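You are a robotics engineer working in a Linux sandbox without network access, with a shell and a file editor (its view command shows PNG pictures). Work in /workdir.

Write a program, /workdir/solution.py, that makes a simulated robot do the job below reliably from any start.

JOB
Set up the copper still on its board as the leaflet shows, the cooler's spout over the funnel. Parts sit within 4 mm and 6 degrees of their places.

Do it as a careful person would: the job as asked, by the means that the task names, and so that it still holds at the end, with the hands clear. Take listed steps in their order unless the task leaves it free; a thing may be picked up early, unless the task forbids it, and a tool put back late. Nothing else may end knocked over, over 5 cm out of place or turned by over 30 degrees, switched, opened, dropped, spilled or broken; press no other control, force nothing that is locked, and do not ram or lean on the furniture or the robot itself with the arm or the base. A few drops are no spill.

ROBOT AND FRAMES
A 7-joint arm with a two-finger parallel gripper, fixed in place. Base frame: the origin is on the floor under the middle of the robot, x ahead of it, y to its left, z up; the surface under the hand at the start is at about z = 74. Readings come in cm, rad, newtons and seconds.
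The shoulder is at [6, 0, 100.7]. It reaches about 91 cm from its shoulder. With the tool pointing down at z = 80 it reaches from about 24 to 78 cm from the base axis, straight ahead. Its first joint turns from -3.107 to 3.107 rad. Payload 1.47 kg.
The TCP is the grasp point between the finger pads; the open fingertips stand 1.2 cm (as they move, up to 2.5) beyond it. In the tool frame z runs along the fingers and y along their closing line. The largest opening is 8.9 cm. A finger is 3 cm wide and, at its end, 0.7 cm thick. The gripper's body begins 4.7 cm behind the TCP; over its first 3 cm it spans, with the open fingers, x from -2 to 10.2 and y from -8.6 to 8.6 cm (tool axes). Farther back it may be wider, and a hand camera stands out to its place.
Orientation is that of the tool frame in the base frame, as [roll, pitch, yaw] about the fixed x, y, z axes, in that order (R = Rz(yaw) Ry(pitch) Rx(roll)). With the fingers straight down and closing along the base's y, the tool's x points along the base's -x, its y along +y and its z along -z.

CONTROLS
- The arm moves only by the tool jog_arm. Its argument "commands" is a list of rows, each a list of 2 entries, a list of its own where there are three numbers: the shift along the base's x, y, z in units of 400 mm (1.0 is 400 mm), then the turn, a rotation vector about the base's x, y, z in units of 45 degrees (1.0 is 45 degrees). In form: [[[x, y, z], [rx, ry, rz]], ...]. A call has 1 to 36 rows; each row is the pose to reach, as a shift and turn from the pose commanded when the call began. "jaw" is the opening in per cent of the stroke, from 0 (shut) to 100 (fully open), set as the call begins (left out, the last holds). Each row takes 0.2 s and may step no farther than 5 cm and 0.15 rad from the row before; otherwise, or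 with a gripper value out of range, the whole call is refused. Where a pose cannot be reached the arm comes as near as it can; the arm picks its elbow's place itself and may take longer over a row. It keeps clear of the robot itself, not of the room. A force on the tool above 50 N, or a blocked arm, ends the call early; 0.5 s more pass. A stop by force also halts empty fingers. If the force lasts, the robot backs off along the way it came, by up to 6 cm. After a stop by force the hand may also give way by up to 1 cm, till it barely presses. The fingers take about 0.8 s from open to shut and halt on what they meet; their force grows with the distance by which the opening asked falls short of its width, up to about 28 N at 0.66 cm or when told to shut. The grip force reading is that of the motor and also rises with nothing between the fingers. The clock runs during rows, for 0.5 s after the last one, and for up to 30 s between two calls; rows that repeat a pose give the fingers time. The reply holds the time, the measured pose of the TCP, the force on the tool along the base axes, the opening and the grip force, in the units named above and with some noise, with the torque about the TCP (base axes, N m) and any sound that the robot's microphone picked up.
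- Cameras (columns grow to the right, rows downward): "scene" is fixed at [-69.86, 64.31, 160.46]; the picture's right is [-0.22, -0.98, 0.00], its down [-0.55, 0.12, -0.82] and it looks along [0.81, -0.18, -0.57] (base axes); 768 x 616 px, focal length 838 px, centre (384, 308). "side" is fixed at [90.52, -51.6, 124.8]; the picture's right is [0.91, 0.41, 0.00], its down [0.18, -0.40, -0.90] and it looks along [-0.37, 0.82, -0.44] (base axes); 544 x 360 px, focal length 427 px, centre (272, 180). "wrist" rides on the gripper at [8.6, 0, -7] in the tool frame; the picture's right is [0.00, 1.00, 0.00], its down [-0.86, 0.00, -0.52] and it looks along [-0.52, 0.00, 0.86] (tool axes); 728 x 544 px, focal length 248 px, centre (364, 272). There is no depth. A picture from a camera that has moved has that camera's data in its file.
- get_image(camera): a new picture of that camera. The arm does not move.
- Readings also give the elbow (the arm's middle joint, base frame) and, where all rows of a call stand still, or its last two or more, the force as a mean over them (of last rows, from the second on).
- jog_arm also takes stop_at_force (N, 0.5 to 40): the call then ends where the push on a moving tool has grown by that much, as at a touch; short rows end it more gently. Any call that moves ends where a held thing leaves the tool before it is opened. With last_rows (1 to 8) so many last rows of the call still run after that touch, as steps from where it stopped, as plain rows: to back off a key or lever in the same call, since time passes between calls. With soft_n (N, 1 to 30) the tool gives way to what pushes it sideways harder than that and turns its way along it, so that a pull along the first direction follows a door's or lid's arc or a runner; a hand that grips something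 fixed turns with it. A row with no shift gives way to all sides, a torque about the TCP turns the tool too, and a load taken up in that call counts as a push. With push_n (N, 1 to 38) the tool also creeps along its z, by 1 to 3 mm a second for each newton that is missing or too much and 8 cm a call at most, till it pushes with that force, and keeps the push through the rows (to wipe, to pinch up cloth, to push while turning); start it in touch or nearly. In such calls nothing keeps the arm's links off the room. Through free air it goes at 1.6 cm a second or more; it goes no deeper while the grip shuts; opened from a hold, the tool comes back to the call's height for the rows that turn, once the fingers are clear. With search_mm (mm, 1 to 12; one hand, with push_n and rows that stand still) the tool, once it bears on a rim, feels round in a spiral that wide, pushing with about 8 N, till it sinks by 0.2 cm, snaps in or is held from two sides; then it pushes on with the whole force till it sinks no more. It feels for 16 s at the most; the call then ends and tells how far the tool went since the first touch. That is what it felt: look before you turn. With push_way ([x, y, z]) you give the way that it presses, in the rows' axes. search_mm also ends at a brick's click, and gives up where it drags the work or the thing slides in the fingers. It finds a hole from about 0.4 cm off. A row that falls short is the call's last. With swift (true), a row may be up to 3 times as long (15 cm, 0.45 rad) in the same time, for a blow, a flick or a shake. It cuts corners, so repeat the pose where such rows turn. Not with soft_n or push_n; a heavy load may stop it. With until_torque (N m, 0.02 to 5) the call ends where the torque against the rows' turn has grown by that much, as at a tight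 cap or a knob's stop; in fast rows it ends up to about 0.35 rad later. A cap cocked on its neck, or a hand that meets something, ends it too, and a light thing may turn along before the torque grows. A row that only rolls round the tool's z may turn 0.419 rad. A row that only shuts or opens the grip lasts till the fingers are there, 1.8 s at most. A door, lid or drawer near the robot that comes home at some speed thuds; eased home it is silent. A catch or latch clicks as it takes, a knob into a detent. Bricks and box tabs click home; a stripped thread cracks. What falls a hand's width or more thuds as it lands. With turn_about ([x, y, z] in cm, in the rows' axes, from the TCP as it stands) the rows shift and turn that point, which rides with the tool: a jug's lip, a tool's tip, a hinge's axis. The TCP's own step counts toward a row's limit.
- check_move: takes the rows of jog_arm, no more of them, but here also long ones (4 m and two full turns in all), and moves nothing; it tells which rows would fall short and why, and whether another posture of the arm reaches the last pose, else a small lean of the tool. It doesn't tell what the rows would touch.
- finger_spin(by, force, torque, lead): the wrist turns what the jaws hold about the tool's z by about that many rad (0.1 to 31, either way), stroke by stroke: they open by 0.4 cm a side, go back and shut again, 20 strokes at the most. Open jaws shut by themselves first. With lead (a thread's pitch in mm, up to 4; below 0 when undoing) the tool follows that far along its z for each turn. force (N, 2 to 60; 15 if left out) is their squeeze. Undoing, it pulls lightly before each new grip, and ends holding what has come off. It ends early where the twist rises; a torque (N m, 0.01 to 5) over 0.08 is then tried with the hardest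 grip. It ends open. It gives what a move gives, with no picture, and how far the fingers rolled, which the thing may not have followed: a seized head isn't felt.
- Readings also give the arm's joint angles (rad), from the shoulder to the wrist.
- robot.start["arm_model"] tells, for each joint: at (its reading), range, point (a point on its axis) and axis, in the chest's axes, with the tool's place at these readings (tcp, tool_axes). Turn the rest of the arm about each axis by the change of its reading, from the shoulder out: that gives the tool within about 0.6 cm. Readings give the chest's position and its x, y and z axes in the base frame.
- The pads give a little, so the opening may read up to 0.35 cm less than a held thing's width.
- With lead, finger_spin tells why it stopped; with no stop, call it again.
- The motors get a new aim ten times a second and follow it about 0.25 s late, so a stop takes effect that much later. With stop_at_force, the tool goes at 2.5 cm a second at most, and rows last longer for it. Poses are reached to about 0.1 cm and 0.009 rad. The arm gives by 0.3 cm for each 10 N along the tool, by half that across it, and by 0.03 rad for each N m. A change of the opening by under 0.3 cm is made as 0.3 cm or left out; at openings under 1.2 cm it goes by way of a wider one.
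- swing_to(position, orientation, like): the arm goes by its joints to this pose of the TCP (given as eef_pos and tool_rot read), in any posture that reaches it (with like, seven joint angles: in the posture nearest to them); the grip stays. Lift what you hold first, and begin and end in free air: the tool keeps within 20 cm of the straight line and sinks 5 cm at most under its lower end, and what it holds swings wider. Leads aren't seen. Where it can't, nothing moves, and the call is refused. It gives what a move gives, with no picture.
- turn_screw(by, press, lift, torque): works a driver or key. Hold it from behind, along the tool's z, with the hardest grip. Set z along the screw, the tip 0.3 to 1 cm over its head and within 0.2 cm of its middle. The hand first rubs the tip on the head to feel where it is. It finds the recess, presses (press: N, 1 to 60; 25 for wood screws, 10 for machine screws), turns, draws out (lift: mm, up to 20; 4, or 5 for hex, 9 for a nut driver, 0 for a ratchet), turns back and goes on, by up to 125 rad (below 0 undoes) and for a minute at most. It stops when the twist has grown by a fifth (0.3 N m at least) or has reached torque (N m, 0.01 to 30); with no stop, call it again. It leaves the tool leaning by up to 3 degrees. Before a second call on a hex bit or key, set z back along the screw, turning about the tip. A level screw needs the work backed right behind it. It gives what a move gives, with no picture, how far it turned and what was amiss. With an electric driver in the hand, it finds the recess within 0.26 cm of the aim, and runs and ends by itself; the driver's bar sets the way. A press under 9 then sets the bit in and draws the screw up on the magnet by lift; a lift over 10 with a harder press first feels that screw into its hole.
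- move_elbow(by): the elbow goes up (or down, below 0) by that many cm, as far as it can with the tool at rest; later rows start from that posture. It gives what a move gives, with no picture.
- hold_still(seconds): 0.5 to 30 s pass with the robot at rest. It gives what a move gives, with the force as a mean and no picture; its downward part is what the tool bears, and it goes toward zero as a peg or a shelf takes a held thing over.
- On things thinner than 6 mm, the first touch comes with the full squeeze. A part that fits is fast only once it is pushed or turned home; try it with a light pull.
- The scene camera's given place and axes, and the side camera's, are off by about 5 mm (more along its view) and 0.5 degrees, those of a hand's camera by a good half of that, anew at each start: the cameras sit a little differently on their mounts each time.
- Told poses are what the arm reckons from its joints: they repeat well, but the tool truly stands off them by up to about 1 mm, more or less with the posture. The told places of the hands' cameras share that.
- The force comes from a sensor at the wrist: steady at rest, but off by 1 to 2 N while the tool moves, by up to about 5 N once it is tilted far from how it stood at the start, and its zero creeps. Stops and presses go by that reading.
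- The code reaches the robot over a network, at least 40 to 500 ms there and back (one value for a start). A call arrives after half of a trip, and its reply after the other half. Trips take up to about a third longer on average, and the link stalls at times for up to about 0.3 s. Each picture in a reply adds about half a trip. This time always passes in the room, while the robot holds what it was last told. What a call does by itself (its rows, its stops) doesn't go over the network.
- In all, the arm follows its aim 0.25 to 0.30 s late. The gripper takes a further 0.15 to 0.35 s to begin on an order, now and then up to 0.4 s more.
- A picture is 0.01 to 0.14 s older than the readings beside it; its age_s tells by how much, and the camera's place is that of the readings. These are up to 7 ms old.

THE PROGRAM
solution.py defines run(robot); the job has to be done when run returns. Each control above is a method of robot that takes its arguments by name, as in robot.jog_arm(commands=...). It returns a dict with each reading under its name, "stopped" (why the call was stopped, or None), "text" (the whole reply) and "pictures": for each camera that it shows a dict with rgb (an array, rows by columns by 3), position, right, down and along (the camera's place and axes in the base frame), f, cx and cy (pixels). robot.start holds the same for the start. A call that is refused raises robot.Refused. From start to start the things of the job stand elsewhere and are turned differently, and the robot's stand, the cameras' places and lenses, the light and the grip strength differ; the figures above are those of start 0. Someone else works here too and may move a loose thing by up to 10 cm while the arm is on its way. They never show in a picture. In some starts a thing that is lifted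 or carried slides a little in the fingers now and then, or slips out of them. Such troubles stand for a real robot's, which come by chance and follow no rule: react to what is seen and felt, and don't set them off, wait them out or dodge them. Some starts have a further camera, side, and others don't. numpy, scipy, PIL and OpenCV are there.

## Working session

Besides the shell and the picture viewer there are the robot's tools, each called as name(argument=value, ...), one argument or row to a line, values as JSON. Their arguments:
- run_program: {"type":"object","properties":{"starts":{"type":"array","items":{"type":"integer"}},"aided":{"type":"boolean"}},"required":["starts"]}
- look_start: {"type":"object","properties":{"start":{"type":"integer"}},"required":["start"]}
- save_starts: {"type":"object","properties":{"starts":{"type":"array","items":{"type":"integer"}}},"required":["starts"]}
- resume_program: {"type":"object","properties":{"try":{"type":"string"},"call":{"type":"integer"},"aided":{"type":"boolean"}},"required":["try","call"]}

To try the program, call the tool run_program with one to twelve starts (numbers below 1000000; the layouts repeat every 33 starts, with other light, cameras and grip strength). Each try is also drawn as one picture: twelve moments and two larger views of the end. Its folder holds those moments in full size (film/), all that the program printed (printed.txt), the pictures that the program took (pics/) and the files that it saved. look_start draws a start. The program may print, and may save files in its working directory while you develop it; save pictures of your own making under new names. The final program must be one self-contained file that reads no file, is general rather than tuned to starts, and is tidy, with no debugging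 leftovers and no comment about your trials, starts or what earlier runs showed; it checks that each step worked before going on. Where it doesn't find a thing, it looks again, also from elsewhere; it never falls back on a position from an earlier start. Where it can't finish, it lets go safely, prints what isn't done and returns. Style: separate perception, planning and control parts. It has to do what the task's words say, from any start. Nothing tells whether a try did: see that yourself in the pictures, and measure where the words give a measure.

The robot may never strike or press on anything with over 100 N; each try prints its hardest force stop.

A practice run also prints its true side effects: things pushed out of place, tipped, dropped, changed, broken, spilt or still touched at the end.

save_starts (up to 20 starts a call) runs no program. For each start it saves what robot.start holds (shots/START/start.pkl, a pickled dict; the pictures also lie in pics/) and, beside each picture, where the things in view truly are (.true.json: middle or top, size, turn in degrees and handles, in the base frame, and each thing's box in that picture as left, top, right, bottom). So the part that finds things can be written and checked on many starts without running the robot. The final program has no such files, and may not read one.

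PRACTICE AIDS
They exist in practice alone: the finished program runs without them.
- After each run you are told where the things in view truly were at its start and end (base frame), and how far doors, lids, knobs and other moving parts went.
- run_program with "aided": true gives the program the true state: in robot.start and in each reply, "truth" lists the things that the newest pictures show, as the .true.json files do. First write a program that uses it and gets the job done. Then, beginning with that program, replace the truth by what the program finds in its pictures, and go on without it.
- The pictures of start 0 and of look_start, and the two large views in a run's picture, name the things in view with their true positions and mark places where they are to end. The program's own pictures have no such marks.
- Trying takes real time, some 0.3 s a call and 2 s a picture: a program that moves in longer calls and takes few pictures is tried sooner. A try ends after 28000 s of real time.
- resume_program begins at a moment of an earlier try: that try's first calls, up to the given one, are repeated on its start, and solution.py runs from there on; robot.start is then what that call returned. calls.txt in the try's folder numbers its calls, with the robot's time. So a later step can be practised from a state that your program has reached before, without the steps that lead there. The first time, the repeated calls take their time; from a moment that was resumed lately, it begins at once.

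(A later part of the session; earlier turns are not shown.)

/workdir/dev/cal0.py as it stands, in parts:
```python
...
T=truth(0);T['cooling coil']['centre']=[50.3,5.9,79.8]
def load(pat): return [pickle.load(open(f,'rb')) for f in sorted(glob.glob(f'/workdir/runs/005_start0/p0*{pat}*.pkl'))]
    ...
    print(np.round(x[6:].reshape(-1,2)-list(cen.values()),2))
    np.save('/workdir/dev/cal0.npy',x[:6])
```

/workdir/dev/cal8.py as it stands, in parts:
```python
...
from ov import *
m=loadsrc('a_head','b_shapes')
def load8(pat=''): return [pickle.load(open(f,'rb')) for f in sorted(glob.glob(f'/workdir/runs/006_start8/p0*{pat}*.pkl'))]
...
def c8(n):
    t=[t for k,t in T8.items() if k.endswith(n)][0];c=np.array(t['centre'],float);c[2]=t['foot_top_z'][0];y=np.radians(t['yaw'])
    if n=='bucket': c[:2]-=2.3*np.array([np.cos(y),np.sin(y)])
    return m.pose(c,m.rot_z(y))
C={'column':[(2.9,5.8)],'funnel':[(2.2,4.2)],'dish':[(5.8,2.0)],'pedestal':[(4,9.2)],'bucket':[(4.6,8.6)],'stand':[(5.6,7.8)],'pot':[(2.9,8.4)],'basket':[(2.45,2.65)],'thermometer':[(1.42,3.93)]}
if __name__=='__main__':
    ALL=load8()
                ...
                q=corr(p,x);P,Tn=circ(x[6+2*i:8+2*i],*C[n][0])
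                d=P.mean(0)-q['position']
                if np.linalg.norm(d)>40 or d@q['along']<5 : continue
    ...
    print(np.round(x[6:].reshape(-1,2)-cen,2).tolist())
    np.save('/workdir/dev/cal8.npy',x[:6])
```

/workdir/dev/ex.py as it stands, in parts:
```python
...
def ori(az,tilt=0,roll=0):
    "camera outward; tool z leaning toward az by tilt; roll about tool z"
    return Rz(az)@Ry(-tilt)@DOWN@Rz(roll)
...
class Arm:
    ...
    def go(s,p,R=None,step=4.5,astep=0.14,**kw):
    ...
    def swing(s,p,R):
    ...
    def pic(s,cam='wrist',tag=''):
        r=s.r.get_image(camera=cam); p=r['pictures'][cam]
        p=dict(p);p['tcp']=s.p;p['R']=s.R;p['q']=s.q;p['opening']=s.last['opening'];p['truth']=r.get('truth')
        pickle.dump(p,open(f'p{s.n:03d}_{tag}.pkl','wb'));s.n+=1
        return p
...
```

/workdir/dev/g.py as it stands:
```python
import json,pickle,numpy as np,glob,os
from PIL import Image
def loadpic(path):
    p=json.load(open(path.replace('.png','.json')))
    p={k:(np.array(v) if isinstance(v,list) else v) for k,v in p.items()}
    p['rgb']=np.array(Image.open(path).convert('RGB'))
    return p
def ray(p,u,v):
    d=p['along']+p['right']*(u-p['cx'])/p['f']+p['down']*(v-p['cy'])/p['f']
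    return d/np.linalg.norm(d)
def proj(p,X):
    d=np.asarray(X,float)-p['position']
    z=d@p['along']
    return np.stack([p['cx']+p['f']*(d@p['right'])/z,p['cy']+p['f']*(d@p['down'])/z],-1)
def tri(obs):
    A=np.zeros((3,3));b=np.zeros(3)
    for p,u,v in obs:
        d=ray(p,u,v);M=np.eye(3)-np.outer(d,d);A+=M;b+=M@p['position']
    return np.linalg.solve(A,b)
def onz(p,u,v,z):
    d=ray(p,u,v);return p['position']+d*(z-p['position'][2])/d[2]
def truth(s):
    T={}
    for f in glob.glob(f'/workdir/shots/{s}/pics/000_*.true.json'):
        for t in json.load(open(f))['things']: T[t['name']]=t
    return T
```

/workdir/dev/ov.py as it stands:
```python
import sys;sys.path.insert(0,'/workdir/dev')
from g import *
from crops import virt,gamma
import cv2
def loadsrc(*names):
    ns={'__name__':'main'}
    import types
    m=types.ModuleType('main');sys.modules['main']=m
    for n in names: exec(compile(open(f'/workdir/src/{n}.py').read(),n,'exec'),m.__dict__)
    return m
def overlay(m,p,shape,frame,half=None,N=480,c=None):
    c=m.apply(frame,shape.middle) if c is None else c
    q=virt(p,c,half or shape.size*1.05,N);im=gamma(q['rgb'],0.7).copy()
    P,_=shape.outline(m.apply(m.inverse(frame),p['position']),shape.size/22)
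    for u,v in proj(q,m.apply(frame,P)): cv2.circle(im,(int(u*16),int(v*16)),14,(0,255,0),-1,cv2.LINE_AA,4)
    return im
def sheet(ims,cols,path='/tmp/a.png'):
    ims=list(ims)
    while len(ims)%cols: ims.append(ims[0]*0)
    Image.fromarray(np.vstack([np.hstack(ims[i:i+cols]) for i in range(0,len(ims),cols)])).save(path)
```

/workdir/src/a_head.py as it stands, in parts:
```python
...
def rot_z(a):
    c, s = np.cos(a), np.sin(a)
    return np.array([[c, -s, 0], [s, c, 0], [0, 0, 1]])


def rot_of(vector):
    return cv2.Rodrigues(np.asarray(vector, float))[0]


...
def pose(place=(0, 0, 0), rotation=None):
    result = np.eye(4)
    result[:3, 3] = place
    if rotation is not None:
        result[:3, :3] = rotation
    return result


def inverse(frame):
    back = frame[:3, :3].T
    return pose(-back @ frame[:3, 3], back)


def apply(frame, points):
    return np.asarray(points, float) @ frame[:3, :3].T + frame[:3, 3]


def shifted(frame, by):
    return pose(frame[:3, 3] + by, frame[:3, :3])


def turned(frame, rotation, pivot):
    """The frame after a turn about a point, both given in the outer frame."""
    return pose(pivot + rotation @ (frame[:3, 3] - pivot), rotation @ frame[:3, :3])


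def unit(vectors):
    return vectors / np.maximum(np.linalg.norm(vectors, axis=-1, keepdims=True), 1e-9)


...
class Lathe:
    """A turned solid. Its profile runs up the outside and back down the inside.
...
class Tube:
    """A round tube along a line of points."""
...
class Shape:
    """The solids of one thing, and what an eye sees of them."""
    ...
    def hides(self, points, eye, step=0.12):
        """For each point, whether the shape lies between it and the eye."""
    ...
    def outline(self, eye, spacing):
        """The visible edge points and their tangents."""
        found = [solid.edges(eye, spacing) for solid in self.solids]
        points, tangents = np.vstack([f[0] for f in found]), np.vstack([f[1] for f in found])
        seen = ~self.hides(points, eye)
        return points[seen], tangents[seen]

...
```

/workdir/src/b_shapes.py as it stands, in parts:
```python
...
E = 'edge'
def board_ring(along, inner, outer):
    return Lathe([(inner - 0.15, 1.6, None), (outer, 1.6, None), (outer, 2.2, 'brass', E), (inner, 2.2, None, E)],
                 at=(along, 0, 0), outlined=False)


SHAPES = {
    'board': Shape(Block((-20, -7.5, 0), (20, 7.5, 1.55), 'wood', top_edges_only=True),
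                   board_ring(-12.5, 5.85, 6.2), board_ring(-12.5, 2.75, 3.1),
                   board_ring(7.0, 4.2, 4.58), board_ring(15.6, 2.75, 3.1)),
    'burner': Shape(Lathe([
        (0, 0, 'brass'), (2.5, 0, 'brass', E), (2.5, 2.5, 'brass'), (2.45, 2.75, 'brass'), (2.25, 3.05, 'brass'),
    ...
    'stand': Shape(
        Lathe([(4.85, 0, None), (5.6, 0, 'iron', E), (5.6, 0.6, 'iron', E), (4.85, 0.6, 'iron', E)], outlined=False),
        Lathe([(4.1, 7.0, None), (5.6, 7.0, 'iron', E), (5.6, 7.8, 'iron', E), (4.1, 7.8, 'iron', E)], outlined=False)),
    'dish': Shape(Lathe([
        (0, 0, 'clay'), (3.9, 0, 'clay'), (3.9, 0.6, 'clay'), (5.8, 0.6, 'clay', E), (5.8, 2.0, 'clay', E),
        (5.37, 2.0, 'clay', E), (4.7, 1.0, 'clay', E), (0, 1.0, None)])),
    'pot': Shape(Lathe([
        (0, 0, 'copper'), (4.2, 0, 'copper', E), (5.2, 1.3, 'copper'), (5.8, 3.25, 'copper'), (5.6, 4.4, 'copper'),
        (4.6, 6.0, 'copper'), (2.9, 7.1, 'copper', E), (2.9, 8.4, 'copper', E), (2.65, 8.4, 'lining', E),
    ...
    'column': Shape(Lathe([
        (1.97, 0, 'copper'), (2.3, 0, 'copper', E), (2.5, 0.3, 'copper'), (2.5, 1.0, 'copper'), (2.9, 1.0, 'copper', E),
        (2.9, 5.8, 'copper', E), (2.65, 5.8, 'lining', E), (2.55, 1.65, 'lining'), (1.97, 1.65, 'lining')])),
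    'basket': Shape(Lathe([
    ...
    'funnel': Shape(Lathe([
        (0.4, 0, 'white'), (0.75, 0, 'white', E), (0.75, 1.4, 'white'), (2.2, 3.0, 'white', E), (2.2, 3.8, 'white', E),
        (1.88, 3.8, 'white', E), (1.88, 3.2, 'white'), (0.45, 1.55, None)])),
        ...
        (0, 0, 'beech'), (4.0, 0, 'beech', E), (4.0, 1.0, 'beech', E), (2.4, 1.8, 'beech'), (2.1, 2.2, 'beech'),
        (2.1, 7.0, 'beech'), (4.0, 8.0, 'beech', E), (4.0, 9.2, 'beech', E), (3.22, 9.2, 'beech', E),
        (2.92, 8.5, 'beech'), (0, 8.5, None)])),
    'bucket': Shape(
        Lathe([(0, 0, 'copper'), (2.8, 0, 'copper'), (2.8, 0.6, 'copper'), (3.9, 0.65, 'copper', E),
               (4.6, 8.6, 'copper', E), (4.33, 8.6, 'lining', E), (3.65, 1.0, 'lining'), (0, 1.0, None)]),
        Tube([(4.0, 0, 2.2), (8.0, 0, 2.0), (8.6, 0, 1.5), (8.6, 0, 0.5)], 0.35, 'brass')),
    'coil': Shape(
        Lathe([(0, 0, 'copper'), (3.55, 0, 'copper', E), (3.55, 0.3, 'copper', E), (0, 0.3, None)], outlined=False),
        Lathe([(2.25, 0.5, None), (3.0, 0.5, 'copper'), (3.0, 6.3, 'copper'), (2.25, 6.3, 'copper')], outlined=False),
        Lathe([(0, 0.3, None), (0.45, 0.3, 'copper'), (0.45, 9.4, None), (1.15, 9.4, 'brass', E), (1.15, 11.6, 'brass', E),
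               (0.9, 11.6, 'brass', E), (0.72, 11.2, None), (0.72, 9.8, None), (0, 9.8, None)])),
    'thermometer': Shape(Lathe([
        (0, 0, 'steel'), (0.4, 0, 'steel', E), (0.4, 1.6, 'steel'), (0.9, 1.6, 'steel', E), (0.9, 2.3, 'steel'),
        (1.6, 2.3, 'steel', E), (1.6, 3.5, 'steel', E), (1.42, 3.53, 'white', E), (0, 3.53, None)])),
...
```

View /tmp/a.png

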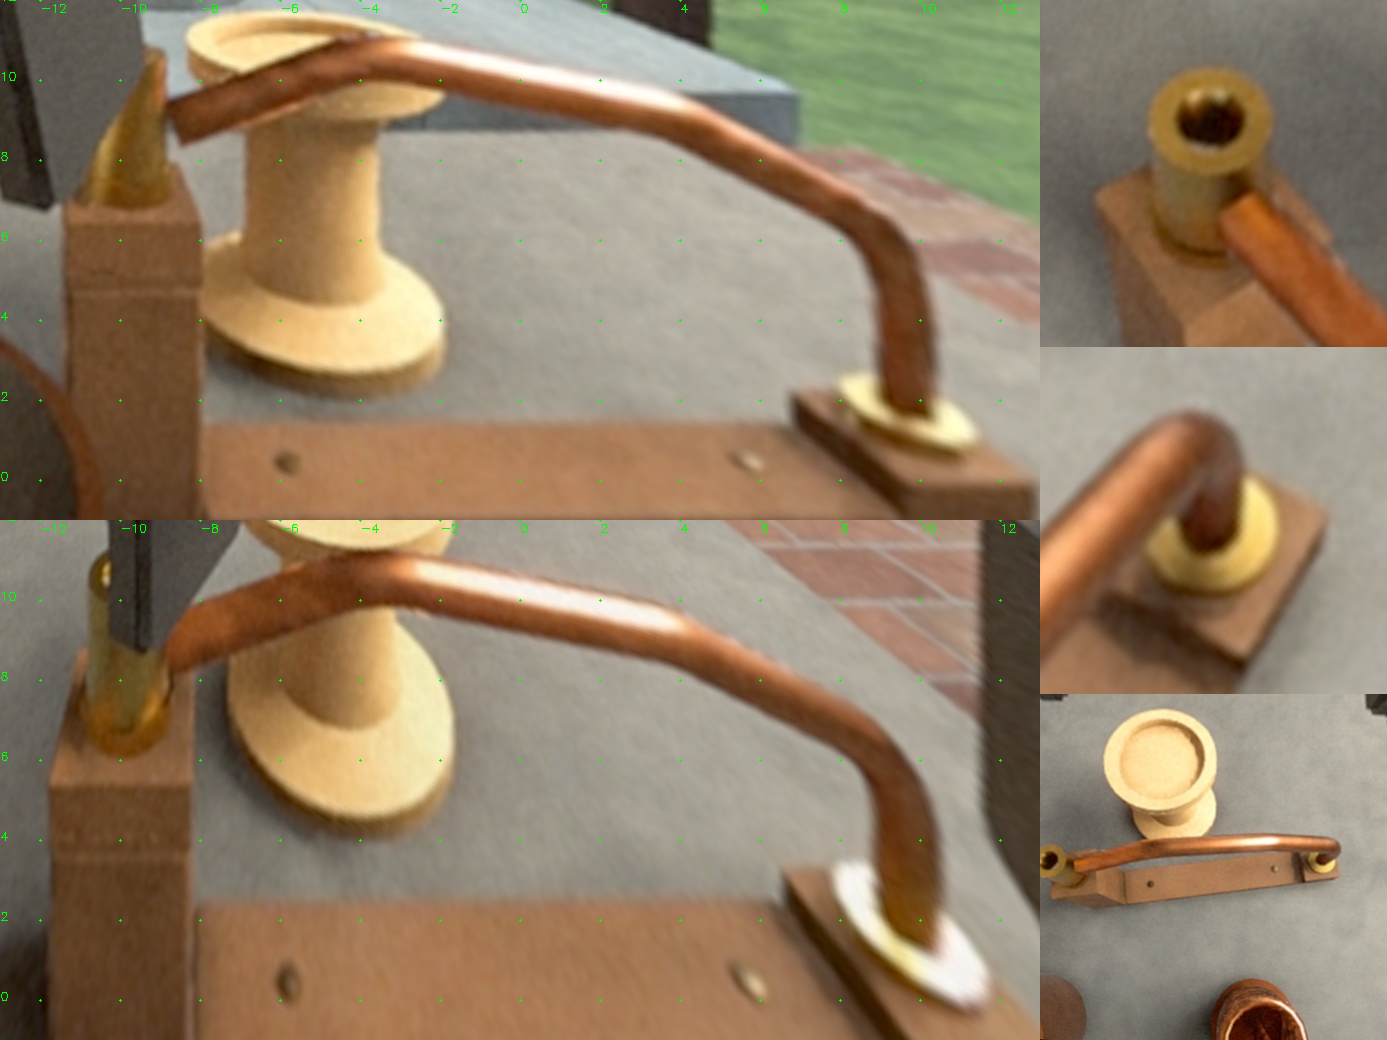

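```bash
cd /workdir/src; python3 - <<'E'
s=open('b_shapes.py').read()
s=s.replace("""        Lathe([(4.85, 0, None), (5.6, 0, 'iron', E), (5.6, 0.6, 'iron', E), (4.85, 0.6, 'iron', E)], outlined=False),
        Lathe([(4.1, 7.0, None), (5.6, 7.0, 'iron', E), (5.6, 7.8, 'iron', E), (4.1, 7.8, 'iron', E)], outlined=False)),""",
"""        Lathe([(4.8, 0, None, E), (5.6, 0, 'iron', E), (5.6, 0.6, 'iron', E), (4.8, 0.6, 'iron', E)], outlined=False),
        Lathe([(4.0, 7.2, None, E), (5.6, 7.2, 'iron', E), (5.6, 7.8, 'iron', E), (4.0, 7.8, 'iron', E)], outlined=False)),""")
s=s.replace("(0.75, 1.4, 'white'), (2.2, 3.0","(0.75, 1.6, None), (1.1, 1.6, 'white', E), (2.2, 3.0")
s=s.replace("(0.9, 1.6, 'steel', E), (0.9, 2.3, 'steel')","(0.75, 1.6, 'steel', E), (0.75, 2.3, 'steel')")
s=s.replace("(0.45, 9.4, None), (1.15, 9.4, 'brass', E)","(0.45, 9.3, None), (1.15, 9.7, 'brass', E)")
s=s.replace("(2.1, 7.0, 'beech'), (4.0, 8.0","(2.1, 7.0, 'beech'), (2.5, 7.4, 'beech'), (4.0, 8.1")
s=s.replace("(4.0, 0, 2.2), (8.0, 0, 2.0), (8.6, 0, 1.5), (8.6, 0, 0.5)","(4.0, 0, 2.3), (8.2, 0, 2.1), (8.75, 0, 1.5), (8.75, 0, 0.5)")
s=s.replace("    'thermometer':","""    'pipe': Shape(
        Tube([(-8.7, 0, 8.9), (-3.5, 0, 10.55), (4.2, 0, 9.0), (8.6, 0, 6.4), (9.65, 0, 4.5), (9.75, 0, 1.7)], 0.62, 'copper'),
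        Lathe([(0, 7.0, None), (1.15, 7.0, 'brass'), (1.15, 7.3, 'brass', E), (0.95, 7.3, 'brass'), (0.95, 10.6, 'brass', E),
               (0.55, 10.6, None, E), (0.5, 9.0, None), (0, 9.0, None)], at=(-9.75, 0, 0)),
        Lathe([(0, 1.2, None), (1.15, 1.2, 'brass', E), (1.15, 1.5, 'brass', E), (0, 1.5, None)], at=(9.75, 0, 0), outlined=False)),
    'thermometer':""")
open('b_shapes.py','w').write(s)
E
cat > c_hand.py <<'E'


# The hand, in the tool frame.

FULL_OPENING = 8.88
CAMERA_PLACE = np.array([8.6, 0.0, -7.0])


def fingertip(opening):
    """How far beyond the TCP the fingers end; they swing on links as they close."""
    return float(np.sqrt(5.5 ** 2 - (opening / 2 - 0.9) ** 2) - 3.0)


def prism(half_width, outline):
    """The corners of a plate whose outline is given in the tool's y and z."""
    return np.array([(x, y, z) for x in (-half_width, half_width) for y, z in outline])


def finger_solids(opening):
    """Both fingers and their links, each solid as a set of corners."""
    y, z = opening / 2, fingertip(opening)
    finger = prism(1.5, [(y, z), (y + 0.7, z), (y + 1.25, z - 3.6), (y, z - 3.6)])
    link = prism(1.5, [(y - 0.1, z - 3.6), (y + 1.7, z - 3.7), (y + 4.2, z - 6.6), (y + 4.2, z - 8.0),
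                       (4.0, -9.5), (1.0, -7.0), (max(y - 1.2, 0), z - 4.8)])
    return [solid * [1, side, 1] for side in (-1, 1) for solid in (finger, link)]
E
cat > d_see.py <<'E'


# ======================================================================================
# Perception
# ======================================================================================

ORIENTATIONS = 8


class Mount:
    """How a camera truly sits, as a correction in its own axes to where it is said to be."""

    def __init__(self):
        self.error = np.zeros(6)

    def matrix(self):
        return pose(self.error[:3], rot_of(self.error[3:]))


class Picture:
    """One camera picture. `tool` and `opening` are given for the camera on the hand."""

    def __init__(self, raw, mount, tool=None, opening=None):
        self.rgb = np.asarray(raw['rgb'], np.uint8)
        self.told = pose(raw['position'], np.c_[raw['right'], raw['down'], raw['along']])
        self.focal = float(raw['f'])
        self.centre = np.array([raw['cx'], raw['cy']]) - 0.5
        self.mount, self.tool = mount, tool
        self.usable = np.zeros(self.rgb.shape[:2], np.uint8)
        self.usable[3:-3, 3:-3] = 1
        if tool is not None:
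            self._mask_hand(opening)
        self.smooth = cv2.GaussianBlur(self.rgb.astype(np.float32), (0, 0), 0.7)
        self._gradients()
        self._cache = {}

    @property
    def frame(self):
        return self.told @ self.mount.matrix()

    @property
    def eye(self):
        return self.frame[:3, 3]

    def project(self, points):
        local = apply(inverse(self.frame), points)
        return self.centre + self.focal * local[..., :2] / np.maximum(local[..., 2:], 0.5)

    def flow(self, points):
        """Pixels moved per cm that each point moves, as (point, picture axis, room axis)."""
        frame = self.frame
        local = apply(inverse(frame), points)
        depth = np.maximum(local[:, 2], 0.5)[:, None, None]
        return self.focal / depth * (frame[:3, :2].T - local[:, :2, None] / depth * frame[:3, 2])

    def pixels(self, uv):
        """Flat indices of the pixels at uv; what lies outside gets a pixel of the unusable border."""
        rows, cols = self.usable.shape
        return (np.clip(uv[..., 1] + 0.5, 0, rows - 1).astype(np.int32) * cols
                + np.clip(uv[..., 0] + 0.5, 0, cols - 1).astype(np.int32))

    def shows(self, points):
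        return self.usable.ravel()[self.pixels(self.project(points))] > 0

    def _mask_hand(self, opening):
        hand = np.zeros_like(self.usable)
        body = prism(2.4, [(-5.1, -4.7), (5.1, -4.7), (5.1, -7.5), (-5.1, -7.5)])
        for corners in finger_solids(opening) + [body]:
            uv = np.round(self.project(apply(self.tool, corners))).astype(np.int32)
            cv2.fillConvexPoly(hand, cv2.convexHull(uv), 1)
        self.usable[cv2.dilate(hand, np.ones((9, 9), np.uint8)) > 0] = 0

    def _gradients(self):
        gx, gy = (cv2.Sobel(self.smooth, -1, *d, ksize=3) / 8 for d in ((1, 0), (0, 1)))
        self.tensor = np.dstack([(gx * gx).sum(2), (gx * gy).sum(2), (gy * gy).sum(2)])
        energy = np.sqrt(self.tensor[::3, ::3, 0] + self.tensor[::3, ::3, 2])
        self.grain = max(float(np.percentile(energy[self.usable[::3, ::3] > 0], 30)), 0.7)

    def edge_strength(self, tensor, normal):
        """From 0 to 1: how clearly the gradients show an edge with this normal."""
        nx, ny = normal[..., 0], normal[..., 1]
        across = tensor[..., 0] * nx * nx + 2 * tensor[..., 1] * nx * ny + tensor[..., 2] * ny * ny
        along = tensor[..., 0] + tensor[..., 2] - across
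        clear = np.sqrt(np.maximum(across, 0)) - 1.5 * np.sqrt(np.maximum(along, 0)) - 0.3 * self.grain
        clear = np.maximum(clear, 0)
        return clear / (clear + 2.5 * self.grain)

    def edge_maps(self, slack):
        """Edge strength for each orientation, widened by `slack` pixels."""
        if ('edges', slack) not in self._cache:
            maps = []
            for a in np.arange(ORIENTATIONS) * np.pi / ORIENTATIONS:
                strength = self.edge_strength(self.tensor, np.array([np.cos(a), np.sin(a)], np.float32))
                strength = (255 * strength * self.usable).astype(np.uint8)
                if slack:
                    disc = cv2.getStructuringElement(cv2.MORPH_ELLIPSE, (2 * slack + 1,) * 2)
                    strength = cv2.blur(cv2.dilate(strength, disc), (3, 3))
                maps.append(strength.ravel())
            self._cache['edges', slack] = np.array(maps)
        return self._cache['edges', slack]


def visible_edges(picture, shape, frame, blockers=(), pixels_apart=3.0):
    """A thing's edge points that the picture shows, with their normals in the picture."""
    eye = picture.eye
    distance = np.linalg.norm(apply(frame, shape.middle) - eye)
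    spacing = max(pixels_apart * distance / picture.focal, shape.size / 40)
    points, tangents = shape.outline(apply(inverse(frame), eye), spacing)
    points, tangents = apply(frame, points), tangents @ frame[:3, :3].T
    keep = picture.shows(points)
    for other, other_frame in blockers:
        back = inverse(other_frame)
        keep[keep] = ~other.hides(apply(back, points[keep]), apply(back, eye))
    points, tangents = points[keep], tangents[keep]
    along = unit(np.einsum('nij,nj->ni', picture.flow(points), tangents))
    return points, along[:, ::-1] * [1, -1]


def match_edges(picture, points, normals, reach):
    """For each point, the offset in pixels to the likeliest edge along its normal, and its strength."""
    if not len(points):
        return np.zeros(0), np.zeros(0)
    run = np.arange(-reach - 0.5, reach + 0.6, 0.5)
    uv = (picture.project(points)[:, None] + run[None, :, None] * normals[:, None]).astype(np.float32)
    tensor = cv2.remap(picture.tensor, uv[..., 0], uv[..., 1], cv2.INTER_CUBIC)
    nx, ny = normals[:, :1], normals[:, 1:]
    slope = np.sqrt(np.maximum(tensor[..., 0] * nx * nx + 2 * tensor[..., 1] * nx * ny + tensor[..., 2] * ny * ny, 0))
    strength = picture.edge_strength(tensor, normals[:, None])[:, 1:-1]
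    peak = (slope[:, 1:-1] >= slope[:, 2:]) & (slope[:, 1:-1] > slope[:, :-2])
    best = np.argmax(strength * peak * np.exp(-(run[1:-1] / reach) ** 2), axis=1)
    rows = np.arange(len(points))
    before, at, after = (slope[rows, best + k] for k in range(3))
    fraction = np.clip((after - before) / np.maximum(2 * (2 * at - before - after), 1e-6), -0.5, 0.5)
    return run[best + 1] + 0.5 * fraction, (strength * peak)[rows, best]


@dataclass
class Sighting:
    """A fitted pose. `support` is the share of the visible edges that were found where they belong."""
    frame: np.ndarray
    support: float
    count: int
    doubt: np.ndarray = None


def edge_terms(picture, shape, frame, blockers, reach):
    """Matched edge points, their pull (pixels per cm), their offsets and their weights."""
    points, normals = visible_edges(picture, shape, frame, blockers)
    offsets, strength = match_edges(picture, points, normals, reach)
    pull = np.einsum('ni,nij->nj', normals, picture.flow(points))
    return points, pull, offsets, strength


def robust_weights(offsets, strength, reach):
    return strength ** 2 / (1 + (offsets / (0.3 * reach)) ** 2)


def refine(shape, frame, pictures, freedom, blockers=(), axes=np.eye(3), reaches=(3, 3, 2, 2, 1.5, 1.5)):
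    """Fits a pose to the edges in the pictures.

    `freedom` tells how far it may shift along and turn about the given axes.
    """
    freedom = np.maximum(np.asarray(freedom, float), 1e-5)
    pivot = apply(frame, shape.middle)
    moved = np.zeros(6)
    for reach in reaches:
        terms = [edge_terms(picture, shape, frame, blockers, reach) for picture in pictures]
        points, pull, offsets, strength = (np.concatenate(t) for t in zip(*terms))
        jacobian = np.c_[pull @ axes, np.cross(points - pivot, pull) @ axes]
        step = np.zeros(6)
        for _ in range(4):
            weights = robust_weights(offsets - jacobian @ step, strength, reach)
            normal = (jacobian.T * weights) @ jacobian + np.diag(freedom ** -2.0)
            step = np.linalg.solve(normal, (jacobian.T * weights) @ offsets - moved / freedom ** 2)
        moved += step
        frame = shifted(turned(frame, rot_of(axes @ step[3:]), pivot), axes @ step[:3])
        pivot = pivot + axes @ step[:3]
    found = (strength > 0.3) & (np.abs(offsets - jacobian @ step) < 1.0)
    return Sighting(frame, float(found.sum() / max(len(found), 20)), len(found), np.sqrt(np.diag(np.linalg.inv(normal))))


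def edge_scores(shape, frame, pictures, shifts, blockers=(), slack=0):
    """For each shift of the pose, the summed edge strength under its outline; and the number of points."""
    total, count = np.zeros(len(shifts)), 0
    for picture in pictures:
        points, normals = visible_edges(picture, shape, frame, blockers, 3.0 + slack)
        bins = np.round(np.arctan2(normals[:, 1], normals[:, 0]) * ORIENTATIONS / np.pi).astype(int) % ORIENTATIONS
        uv = picture.project(points[None] + shifts[:, None])
        total += picture.edge_maps(slack)[bins, picture.pixels(uv)].sum(1) / 255
        count += len(points)
    return total, count


def grid(*axes):
    return np.stack(np.meshgrid(*axes, indexing='ij'), -1).reshape(-1, len(axes))


def steps(reach, step):
    count = int(round(reach / step))
    return np.arange(-count, count + 1) * step
E
cd ../dev; cat > prof.py <<'E'
"""refine profile vertices from the two exploration runs"""
from cal8 import *
import cal0,re
m=loadsrc('a_head','b_shapes','c_hand','d_see')
def pics(L,x):
    mt=m.Mount();mt.error=x.copy()
    return [m.Picture(p,mt,m.pose(p['tcp'],p['R']),p['opening']) for p in L if p['rgb'].shape[0]==544],mt
P0,M0=pics(cal0.load('')[12:],np.load('cal0.npy'));P8,M8=pics(load8(),np.load('cal8.npy'))
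KEY={'wick':'holder'}
def c0(n):
    t=[t for k,t in cal0.T.items() if k.endswith(KEY.get(n,n))][0];c=np.array(t['centre'],float);c[2]=t['foot_top_z'][0];y=np.radians(t['yaw'])
    if n=='bucket': c[:2]-=2.3*np.array([np.cos(y),np.sin(y)])
    return m.pose(c+[0.02,-0.13,0],m.rot_z(y))
F0={n:c0(n) for n in m.SHAPES};F8={n:m.shifted(c8(KEY.get(n,n)),[-0.12,0.07,0]) for n in m.SHAPES}
def near(P,F,n,k=6,dm=32):
    c=m.apply(F[n],m.SHAPES[n].middle)
    L=[p for p in P if p.shows(c[None])[0] and np.linalg.norm(p.eye-c)<dm]
    return sorted(L,key=lambda p:np.linalg.norm(p.eye-c))[:k]
def blk(F,n): return [(m.SHAPES[k],F[k]) for k in F if k!=n and k!='board']
def calib(P,F,M):
    names=list(F)
    for reach in (3,2,2,1.5,1.5):
        H=np.zeros((6+3*len(names),)*2);b=np.zeros(len(H));R=[]
        for i,n in enumerate(names):
            for p in near(P,F,n,8):
                pts,pull,off,st=m.edge_terms(p,m.SHAPES[n],F[n],blk(F,n),reach);fr=p.frame
                J=np.c_[-pull@fr[:3,:3],-np.cross(pts-fr[:3,3],pull)@fr[:3,:3],pull[:,:2],np.cross(pts-F[n][:3,3],pull)[:,2]]
                w=m.robust_weights(off,st,reach);ix=np.r_[0:6,6+3*i:9+3*i]
                H[np.ix_(ix,ix)]+=(J.T*w)@J;b[ix]+=(J.T*w)@off;R.append(off[st>0.4])
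        d=np.linalg.solve(H+np.eye(len(H))*10,b);M.error+=d[:6]
        for i,n in enumerate(names): F[n]=m.shifted(m.turned(F[n],m.rot_z(d[8+3*i]*(n in('pipe','bucket','board'))),F[n][:3,3]),[*d[6+3*i:8+3*i],0])
    print(np.round(M.error,4),np.median(abs(np.concatenate(R))))
if __name__=='__main__':
    calib(P0,F0,M0);calib(P8,F8,M8);np.save('cal0.npy',M0.error);np.save('cal8.npy',M8.error)
    for n,sh in m.SHAPES.items():
        D=[]
        for P,F in ((P0,F0),(P8,F8)):
            for p in near(P,F,n):
                s=m.refine(sh,F[n],[p],[.04,.04,.03,0,0,0.005 if n in('pipe','bucket','board') else 0],blk(F,n),reaches=(2,1.5))
                pts,pull,off,st=m.edge_terms(p,sh,s.frame,blk(F,n),2.5)
                D.append((m.apply(m.inverse(s.frame),pts),pull@s.frame[:3,:3],off,st))
        pts,pull,off,st=(np.concatenate(t) for t in zip(*D))
        print(n,len(D))
        for so in sh.solids:
            if isinstance(so,m.Lathe):
                q=pts-so.at;r=np.hypot(q[:,0],q[:,1]);pr=(pull[:,:2]*q[:,:2]).sum(1)/r;out=[]
                used=np.zeros(len(r),bool)
                for cr,cz in so.creases:
                    k=(abs(r-cr)<1e-3)&(abs(q[:,2]-cz)<1e-3);used|=k
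                    if k.sum()<10: continue
                    J=np.c_[pr,pull[:,2]][k];d=np.zeros(2)
                    for _ in range(10):
                        w=m.robust_weights(off[k]-J@d,st[k],2);d=np.linalg.solve((J.T*w)@J+np.eye(2)*100,(J.T*w)@off[k])
                    out.append('E(%.2f,%.2f)%+.2f%+.2f|%d%%'%(cr,cz,*d,100*((st[k]>.3)&(abs(off[k]-J@d)<.8)).mean()))
                for i in range(len(so.rz)):
                    t=((np.c_[r,q[:,2]]-so.rz[i])@so.steps[i])/(so.steps[i]@so.steps[i]);dn=(np.c_[r,q[:,2]]-so.rz[i])@so.normals[i]
                    k=~used&(abs(dn)<1e-3)&(t>0)&(t<1)
                    if k.sum()<8: continue
                    pn=np.c_[pr,pull[:,2]]@so.normals[i];J=np.c_[pn*(1-t),pn*t][k];d=np.zeros(2)
                    for _ in range(10):
                        w=m.robust_weights(off[k]-J@d,st[k],2);d=np.linalg.solve((J.T*w)@J+np.eye(2)*30,(J.T*w)@off[k])
                    out.append('S(%.2f,%.2f)%+.2f%+.2f'%(*so.rz[i],*d))
                print('   ',' '.join(out))
            elif isinstance(so,m.Tube):
                out=[]
                for a,b in zip(so.line[:-1],so.line[1:]):
                    u=b-a;t=(pts-a)@u/(u@u);dv=pts-a-t[:,None]*u;k=(t>0)&(t<1)&(abs(np.linalg.norm(dv,axis=1)-so.radius)<1e-3)
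                    nn=m.unit(np.array([-u[2],0,u[0]]));J=np.c_[(pull@nn)*(1-t),(pull@nn)*t,(pull*dv).sum(1)/so.radius][k];d=np.zeros(3)
                    for _ in range(10):
                        w=m.robust_weights(off[k]-J@d,st[k],2);d=np.linalg.solve((J.T*w)@J+np.eye(3)*30,(J.T*w)@off[k])
                    out.append('T(%.2f,%.2f)%+.2f%+.2f r%+.2f'%(a[0],a[2],*d))
                print('   ',' '.join(out))
E
time python3 prof.py
```

```text
[ 0.2812 -0.0958 -0.1807 -0.0025 -0.0029  0.0011] 0.39592696100096564
[-0.257   0.2557  0.2892  0.0012 -0.0032  0.002 ] 0.4971779173262465
board 6
    E(6.20,2.20)+0.01+0.01|90% E(5.85,2.20)-0.01+0.00|88%
    E(3.10,2.20)+0.00-0.01|91% E(2.75,2.20)-0.01+0.01|86%
    E(4.58,2.20)-0.00-0.00|85% E(4.20,2.20)+0.01-0.00|84%
    E(3.10,2.20)-0.01+0.04|45% E(2.75,2.20)-0.05+0.02|54%
burner 10
    E(2.50,0.00)-0.06+0.01|60% E(1.20,4.20)+0.00-0.01|87% E(0.90,4.20)-0.01+0.01|80% S(2.50,0.00)-0.02+0.01 S(2.50,2.50)+0.02-0.02 S(2.45,2.75)-0.06-0.02 S(2.25,3.05)+0.00+0.01 S(1.20,3.65)-0.01-0.00
wick 11
    E(0.60,0.00)-0.01+0.03|68% E(1.10,1.40)-0.01-0.01|75% E(1.10,2.40)+0.00-0.01|89% E(0.42,2.60)-0.01+0.01|71% E(0.45,3.30)+0.01-0.01|77% E(0.32,3.50)-0.01+0.01|73% S(0.60,0.00)+0.04+0.00 S(1.10,1.40)-0.03+0.01 S(0.42,2.60)-0.02+0.00 S(0.45,3.30)-0.00-0.01
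stand 4
    E(4.80,0.00)+0.08+0.00|81% E(5.60,0.00)-0.02+0.08|97% E(5.60,0.60)-0.00-0.04|69% E(4.80,0.60)+0.06-0.05|67%
    E(4.00,7.20)+0.02-0.01|88% E(5.60,7.20)-0.01-0.01|75% E(5.60,7.80)+0.00-0.02|87% E(4.00,7.80)+0.11-0.02|60%
dish 10
    E(5.80,0.60)-0.07+0.13|42% E(5.80,2.00)+0.00-0.01|99% E(5.37,2.00)-0.01-0.00|79% E(4.70,1.00)+0.01+0.00|88% S(5.80,0.60)-0.05+0.00
pot 8
    E(4.20,0.00)-0.00+0.00|9% E(2.90,7.10)+0.00+0.01|80% E(2.90,8.40)-0.00-0.00|82% E(2.65,8.40)+0.01-0.00|83% S(4.20,0.00)+0.00+0.01 S(5.20,1.30)+0.09+0.06 S(5.80,3.25)+0.01-0.02 S(5.60,4.40)+0.04+0.01 S(4.60,6.00)-0.03+0.00 S(2.90,7.10)-0.02-0.01
column 10
    E(2.30,0.00)-0.01-0.01|52% E(2.90,1.00)-0.01+0.16|76% E(2.90,5.80)-0.00-0.01|86% E(2.65,5.80)+0.02-0.00|84% S(2.30,0.00)-0.00-0.01 S(2.90,1.00)-0.01-0.01
basket 9
    E(2.45,0.00)-0.03+0.07|70% E(2.45,2.65)+0.00-0.02|78% E(0.70,4.60)-0.01-0.01|70% E(0.70,5.80)+0.00+0.00|77% E(0.50,6.00)+0.00+0.01|89% S(2.45,0.00)-0.03+0.00 S(0.30,2.65)-0.00-0.00 S(0.70,4.60)-0.00+0.00 S(0.70,5.80)-0.00+0.01
helmet 11
    E(2.30,0.00)+0.07-0.01|70% E(2.90,1.00)-0.03+0.11|35% E(1.15,5.90)+0.00+0.00|83% E(1.15,7.40)+0.00-0.00|86% E(0.90,7.40)-0.00+0.00|97% S(2.30,0.00)+0.07+0.05 S(2.90,1.00)-0.04+0.00 S(2.90,1.60)-0.07-0.04 S(3.45,2.50)-0.03+0.01 S(3.60,3.25)-0.03+0.02 S(3.37,4.10)-0.02+0.09 S(2.50,5.00)+0.01+0.02 S(1.15,5.90)-0.01-0.01
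flask 8
    E(2.52,0.80)-0.00-0.03|74% E(2.52,2.20)-0.00-0.02|70% E(1.20,5.60)+0.04-0.01|57% E(0.90,5.60)+0.02-0.02|53% S(2.30,0.00)+0.04+0.01 S(2.50,0.30)+0.00-0.03 S(2.52,0.80)-0.02+0.01 S(2.52,2.20)-0.02+0.01 S(2.40,2.90)+0.03-0.02 S(1.20,4.30)-0.03+0.01
funnel 11
    E(0.75,0.00)+0.06+0.09|49% E(1.10,1.60)-0.01-0.13|43% E(2.20,3.00)-0.01-0.01|64% E(2.20,3.80)+0.00+0.00|87% E(1.88,3.80)+0.00-0.00|81% S(0.75,0.00)+0.13+0.09 S(1.10,1.60)+0.19+0.03 S(2.20,3.00)-0.00-0.00
pedestal 7
    E(4.00,0.00)-0.01+0.07|83% E(4.00,1.00)+0.01-0.02|90% E(4.00,8.10)-0.02+0.03|72% E(4.00,9.20)-0.01-0.01|85% E(3.22,9.20)+0.01-0.00|75% S(4.00,0.00)+0.00+0.01 S(4.00,1.00)-0.01+0.09 S(2.10,2.20)+0.01-0.00 S(2.50,7.40)-0.02-0.04 S(4.00,8.10)+0.01-0.01
bucket 10
    E(3.90,0.65)+0.06+0.04|89% E(4.60,8.60)-0.00+0.00|92% E(4.33,8.60)-0.06+0.01|86% S(3.90,0.65)+0.04-0.01
    T(4.00,2.30)-0.09+0.06 r+0.01 T(8.20,2.10)+0.10+0.03 r+0.00 T(8.75,1.50)-0.07-0.06 r-0.03
coil 10
    E(3.55,0.00)-0.03+0.08|81% E(3.55,0.30)+0.02+0.11|88%
    
    E(1.15,9.70)+0.00-0.02|73% E(1.15,11.60)+0.00-0.01|88% E(0.90,11.60)-0.01+0.01|80% S(0.45,0.30)+0.06+0.02 S(0.45,9.30)+0.13+0.03 S(1.15,9.70)-0.01-0.00
pipe 10
    T(-8.70,8.90)-0.03+0.11 r-0.03 T(-3.50,10.55)+0.02-0.04 r-0.02 T(4.20,9.00)-0.11+0.09 r-0.02 T(8.60,6.40)+0.13+0.13 r-0.03 T(9.65,4.50)+0.03-0.02 r-0.04
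    E(1.15,7.30)-0.00-0.00|45% E(0.95,10.60)+0.04+0.03|72% E(0.55,10.60)+0.00+0.03|68% S(1.15,7.00)-0.02-0.03 S(0.95,7.30)+0.04+0.01
    E(1.15,1.20)-0.05-0.05|61% E(1.15,1.50)+0.00+0.19|55%
thermometer 10
    E(0.40,0.00)-0.06-0.01|13% E(0.75,1.60)+0.00-0.02|27% E(1.60,2.30)-0.02+0.08|70% E(1.60,3.50)+0.00+0.00|82% E(1.42,3.53)+0.00-0.00|84% S(0.40,0.00)-0.03-0.04 S(1.60,2.30)-0.01+0.00
real	0m15.584s
user	0m13.691s
sys	0m1.654s
```

```bash
cd /workdir/src; python3 - <<'E'
s=open('b_shapes.py').read()
def rep(a,b):
    global s
    assert a in s,a
    s=s.replace(a,b)
rep("""        Lathe([(4.8, 0, None, E), (5.6, 0, 'iron', E), (5.6, 0.6, 'iron', E), (4.8, 0.6, 'iron', E)], outlined=False),
        Lathe([(4.0, 7.2, None, E), (5.6, 7.2, 'iron', E), (5.6, 7.8, 'iron', E), (4.0, 7.8, 'iron', E)], outlined=False)),""",
"""        Lathe([(4.88, 0, None, E), (5.6, 0, 'iron', E), (5.6, 0.6, 'iron', E), (4.88, 0.6, 'iron', E)], outlined=False),
        Lathe([(4.0, 7.2, None, E), (5.6, 7.2, 'iron', E), (5.6, 7.8, 'iron', E), (4.15, 7.8, 'iron', E), (4.0, 7.6, 'iron')],
              outlined=False)),""")
rep("(3.9, 0.6, 'clay'), (5.8, 0.6, 'clay', E)","(3.9, 0.6, 'clay'), (5.6, 0.6, 'clay'), (5.8, 0.9, 'clay')")
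rep("(5.2, 1.3, 'copper'), (5.8, 3.25, 'copper'), (5.6, 4.4, 'copper')","(5.27, 1.3, 'copper'), (5.8, 2.9, 'copper'), (5.8, 3.5, 'copper'), (5.6, 4.45, 'copper')")
rep("(4.2, 0, 'copper', E)","(4.2, 0, 'copper')")
rep("(2.5, 1.0, 'copper'), (2.9, 1.0, 'copper', E),\n        (2.9, 5.8","(2.5, 1.1, 'copper'), (2.9, 1.15, 'copper', E),\n        (2.9, 5.8")
rep("(2.3, 0, 'copper', E), (2.5, 0.3, 'copper'), (2.5, 1.0, 'copper'), (2.9, 1.0, 'copper', E),\n        (2.9, 1.6, 'copper'), (3.45, 2.5, 'copper'), (3.6, 3.25, 'copper'), (3.37, 4.1, 'copper'), (2.5, 5.0","(2.35, 0, 'copper', E), (2.5, 0.3, 'copper'), (2.5, 1.1, 'copper'), (2.88, 1.1, 'copper'),\n        (2.88, 1.65, 'copper'), (3.42, 2.5, 'copper'), (3.6, 3.25, 'copper'), (3.37, 4.1, 'copper'), (2.55, 5.05")
rep("(0.4, 0, 'white'), (0.75, 0, 'white', E), (0.75, 1.6, None), (1.1, 1.6, 'white', E)","(0.4, 0, 'white'), (0.82, 0, 'white', E), (0.82, 1.5, None), (1.2, 1.5, 'white')")
rep("(3.9, 0.65, 'copper', E)","(3.96, 0.68, 'copper', E)");rep("(4.33, 8.6","(4.28, 8.6")
rep("(4.0, 0, 2.3), (8.2, 0, 2.1), (8.75, 0, 1.5), (8.75, 0, 0.5)","(4.1, 0, 2.2), (8.2, 0, 2.15), (8.8, 0, 1.5), (8.75, 0, 0.5)")
rep("(3.55, 0.3, 'copper', E), (0, 0.3, None)","(3.55, 0.4, 'copper', E), (0, 0.4, None)")
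rep("(0, 0.3, None), (0.45, 0.3, 'copper'), (0.45, 9.3, None)","(0, 0.4, None), (0.5, 0.4, 'copper'), (0.5, 9.2, None)")
rep("(-8.7, 0, 8.9), (-3.5, 0, 10.55), (4.2, 0, 9.0), (8.6, 0, 6.4), (9.65, 0, 4.5), (9.75, 0, 1.7)], 0.62","(-8.7, 0, 8.87), (-3.5, 0, 10.6), (4.2, 0, 8.92), (8.7, 0, 6.45), (9.73, 0, 4.5), (9.75, 0, 1.7)], 0.6")
rep("(0.95, 7.3, 'brass'), (0.95, 10.6, 'brass', E)","(1.0, 7.3, 'brass'), (1.0, 10.6, 'brass', E)")
rep("(1.15, 1.5, 'brass', E), (0, 1.5, None)","(1.15, 1.65, 'brass', E), (0, 1.65, None)")
rep("(0.4, 0, 'steel', E), (0.4, 1.6, 'steel'), (0.75, 1.6, 'steel', E), (0.75, 2.3, 'steel'),\n        (1.6, 2.3,","(0.38, 0, 'steel'), (0.38, 1.6, 'steel'), (0.75, 1.6, 'steel'), (0.75, 2.4, 'steel'),\n        (1.6, 2.4,")
rep("board_ring(15.6,","board_ring(15.7,")
open('b_shapes.py','w').write(s)
E
cd ../dev; python3 prof.py | grep -A5 -E "^(board|pipe|funnel|dish)" | cut -c1-200 | head -24; cat > /tmp/d.py <<'E'
import sys;sys.path.insert(0,'/workdir/dev')
from g import *
for s in range(33):
    T=truth(s);r=lambda c:np.hypot(c[0]-6,c[1])
    b=T['still board'];y=np.radians(b['yaw']);u=np.array([np.cos(y),np.sin(y),0]);c=np.array(b['centre'])
    p=T['swan neck pipe'];pa=np.degrees(np.arctan2(p['centre'][1],p['centre'][0]-6))
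    print(s,'A %.0f B %.0f C %.0f |'%(r(c-12.5*u),r(c+7*u),r(c+15.7*u)),' '.join('%s %.0f'%(n.split()[-1],r(t['centre'])) for n,t in T.items() if r(t['centre'])>71 and n!='still board'),'| pipe rel %.0f'%((p['yaw']-pa+180)%360-180))
E
python3 /tmp/d.py
```

```text
board 6
    E(6.20,2.20)+0.01+0.01|90% E(5.85,2.20)-0.01+0.01|90%
    E(3.10,2.20)+0.00-0.01|91% E(2.75,2.20)-0.01+0.01|86%
    E(4.58,2.20)-0.00+0.00|87% E(4.20,2.20)+0.01+0.01|85%
    E(3.10,2.20)+0.00-0.01|95% E(2.75,2.20)-0.01-0.01|88%
burner 10
--
dish 10
    E(5.80,2.00)+0.00-0.00|98% E(5.37,2.00)-0.01+0.00|79% E(4.70,1.00)+0.01+0.00|88% S(5.60,0.60)-0.04-0.06 S(5.80,0.90)-0.05+0.01
pot 8
    E(2.90,7.10)+0.02+0.02|84% E(2.90,8.40)-0.00-0.00|82% E(2.65,8.40)+0.01-0.00|84% S(4.20,0.00)+0.01+0.05 S(5.27,1.30)+0.03-0.01 S(5.80,2.90)-0.06+0.00 S(5.80,3.50)-0.01-0.03 S(5.60,4.45)+0.04-0.02 
column 10
    E(2.30,0.00)+0.00-0.01|53% E(2.90,1.15)-0.01+0.02|86% E(2.90,5.80)-0.00-0.01|87% E(2.65,5.80)+0.02+0.00|84% S(2.30,0.00)+0.00-0.01 S(2.50,0.30)-0.03+0.03 S(2.90,1.15)-0.00-0.01
--
funnel 11
    E(0.82,0.00)+0.02+0.10|46% E(2.20,3.00)-0.01-0.01|64% E(2.20,3.80)+0.00+0.00|88% E(1.88,3.80)+0.00-0.00|81% S(0.82,0.00)+0.06+0.05 S(1.20,1.50)+0.05+0.01 S(2.20,3.00)-0.00+0.00
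pedestal 7
    E(4.00,0.00)-0.01+0.07|83% E(4.00,1.00)+0.01-0.02|90% E(4.00,8.10)-0.02+0.03|72% E(4.00,9.20)-0.01-0.01|84% E(3.22,9.20)+0.01-0.00|74% S(4.00,0.00)+0.00+0.01 S(4.00,1.00)-0.01+0.09 S(2.10,2.20)+0.
bucket 10
    E(3.96,0.68)+0.01+0.00|89% E(4.60,8.60)+0.00-0.00|94% E(4.28,8.60)-0.01+0.00|90% S(3.96,0.68)+0.01-0.01
--
pipe 10
    T(-8.70,8.87)-0.02+0.06 r-0.01 T(-3.50,10.60)-0.02+0.03 r-0.01 T(4.20,8.92)-0.04+0.04 r+0.00 T(8.70,6.45)+0.07+0.07 r-0.02 T(9.73,4.50)-0.02+0.01 r-0.02
    E(1.15,7.30)+0.01-0.00|52% E(1.00,10.60)-0.00+0.02|80% E(0.55,10.60)+0.02+0.02|72% S(1.15,7.00)-0.01-0.02 S(1.00,7.30)+0.01-0.04
0 A 63 B 60 C 61 | stand 82 pedestal 71 | pipe rel -139
1 A 56 B 60 C 63 | pedestal 82 pipe 78 | pipe rel -122
2 A 61 B 68 C 73 | stand 76 pedestal 86 bucket 73 pipe 82 | pipe rel -126
3 A 63 B 71 C 75 | pedestal 88 bucket 76 coil 72 pipe 85 | pipe rel -128
4 A 76 B 71 C 71 | pedestal 86 pipe 78 | pipe rel -133
5 A 51 B 55 C 59 | stand 71 pedestal 73 | pipe rel -126
6 A 51 B 58 C 62 | pedestal 73 pipe 74 | pipe rel -124
7 A 54 B 62 C 67 | pedestal 80 pipe 78 | pipe rel -122
8 A 59 B 56 C 56 | dish 78 | pipe rel -142
9 A 66 B 69 C 72 | pedestal 86 bucket 71 pipe 81 | pipe rel -131
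10 A 57 B 62 C 67 | pedestal 81 bucket 72 pipe 78 | pipe rel -128
11 A 59 B 67 C 72 | stand 77 pedestal 84 bucket 73 pipe 82 | pipe rel -126
12 A 67 B 71 C 74 | stand 81 pedestal 86 bucket 73 pipe 81 | pipe rel -136
13 A 52 B 59 C 64 | pedestal 77 pipe 75 | pipe rel -119
14 A 59 B 65 C 69 | pedestal 78 pipe 78 | pipe rel -128
15 A 54 B 58 C 62 | pipe 74 | pipe rel -124
16 A 64 B 63 C 64 | flask 74 pedestal 82 | pipe rel -133
17 A 49 B 55 C 59 | pedestal 71 coil 83 | pipe rel -121
18 A 54 B 62 C 68 | pedestal 79 bucket 73 coil 77 pipe 86 | pipe rel -118
19 A 58 B 60 C 62 | dish 72 pedestal 81 pipe 74 | pipe rel -130
20 A 62 B 65 C 68 | pedestal 84 pipe 74 | pipe rel -130
21 A 49 B 55 C 59 | pedestal 75 bucket 75 | pipe rel -123
22 A 62 B 66 C 69 | burner 72 stand 81 pedestal 79 pipe 78 | pipe rel -133
23 A 44 B 64 C 72 |  | pipe rel -121
24 A 52 B 55 C 59 | pedestal 71 coil 73 | pipe rel -126
25 A 56 B 61 C 65 | stand 72 pedestal 81 pipe 76 | pipe rel -128
26 A 55 B 63 C 68 | pedestal 87 bucket 73 pipe 82 | pipe rel -120
27 A 57 B 60 C 63 | stand 73 pedestal 76 | pipe rel -133
28 A 47 B 53 C 58 | flask 82 pipe 75 | pipe rel -119
29 A 55 B 64 C 69 | pedestal 84 pipe 78 | pipe rel -122
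30 A 69 B 61 C 59 | pedestal 82 coil 88 pipe 78 | pipe rel -128
31 A 61 B 64 C 67 | pedestal 82 pipe 78 | pipe rel -128
32 A 74 B 64 C 61 | pedestal 88 pipe 82 | pipe rel -120
```

```bash
cd /workdir
cat > solution.py <<'E'
import sys,os,time
sys.path.insert(0,'/workdir/dev')
from ex import *
def run(robot):
    a=Arm(robot)
    T={t['name']:t for t in robot.start['truth']}
    pickle.dump(robot.start,open('start.pkl','wb'))
    def at(az,r,z): return np.array([6+r*np.cos(az),r*np.sin(az),z])
    a.go(np.r_[a.p[:2],max(a.p[2],106)])
    az0=np.arctan2(a.p[1],a.p[0]-6)
    a.swing(at(az0,48,106),ori(az0,0.5))
    azs=np.radians([-55,-20,15,50,85])
    if az0>0.26: azs=azs[::-1]
    for az in azs:
        cur=np.arctan2(a.p[1],a.p[0]-6)
        if abs(az-cur)>0.7: a.go(at((az+cur)/2,52,103),ori((az+cur)/2,0.5))
        a.go(at(az,52,103),ori(az,0.5)); a.pic(tag='survey')
    b=np.array(T['still board']['centre']);az=np.arctan2(b[1],b[0]-6);r=min(58,np.hypot(b[0]-6,b[1])-4)
    cur=np.arctan2(a.p[1],a.p[0]-6);a.go(at((az+cur)/2,52,103),ori((az+cur)/2,0.3))
    for roll in (0,2.1,0,-2.1):
        a.go(at(az,r,92),ori(az,0,roll))
        if roll or a.n==5: a.pic(tag='cal')
E
```

```text
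(no output)
```

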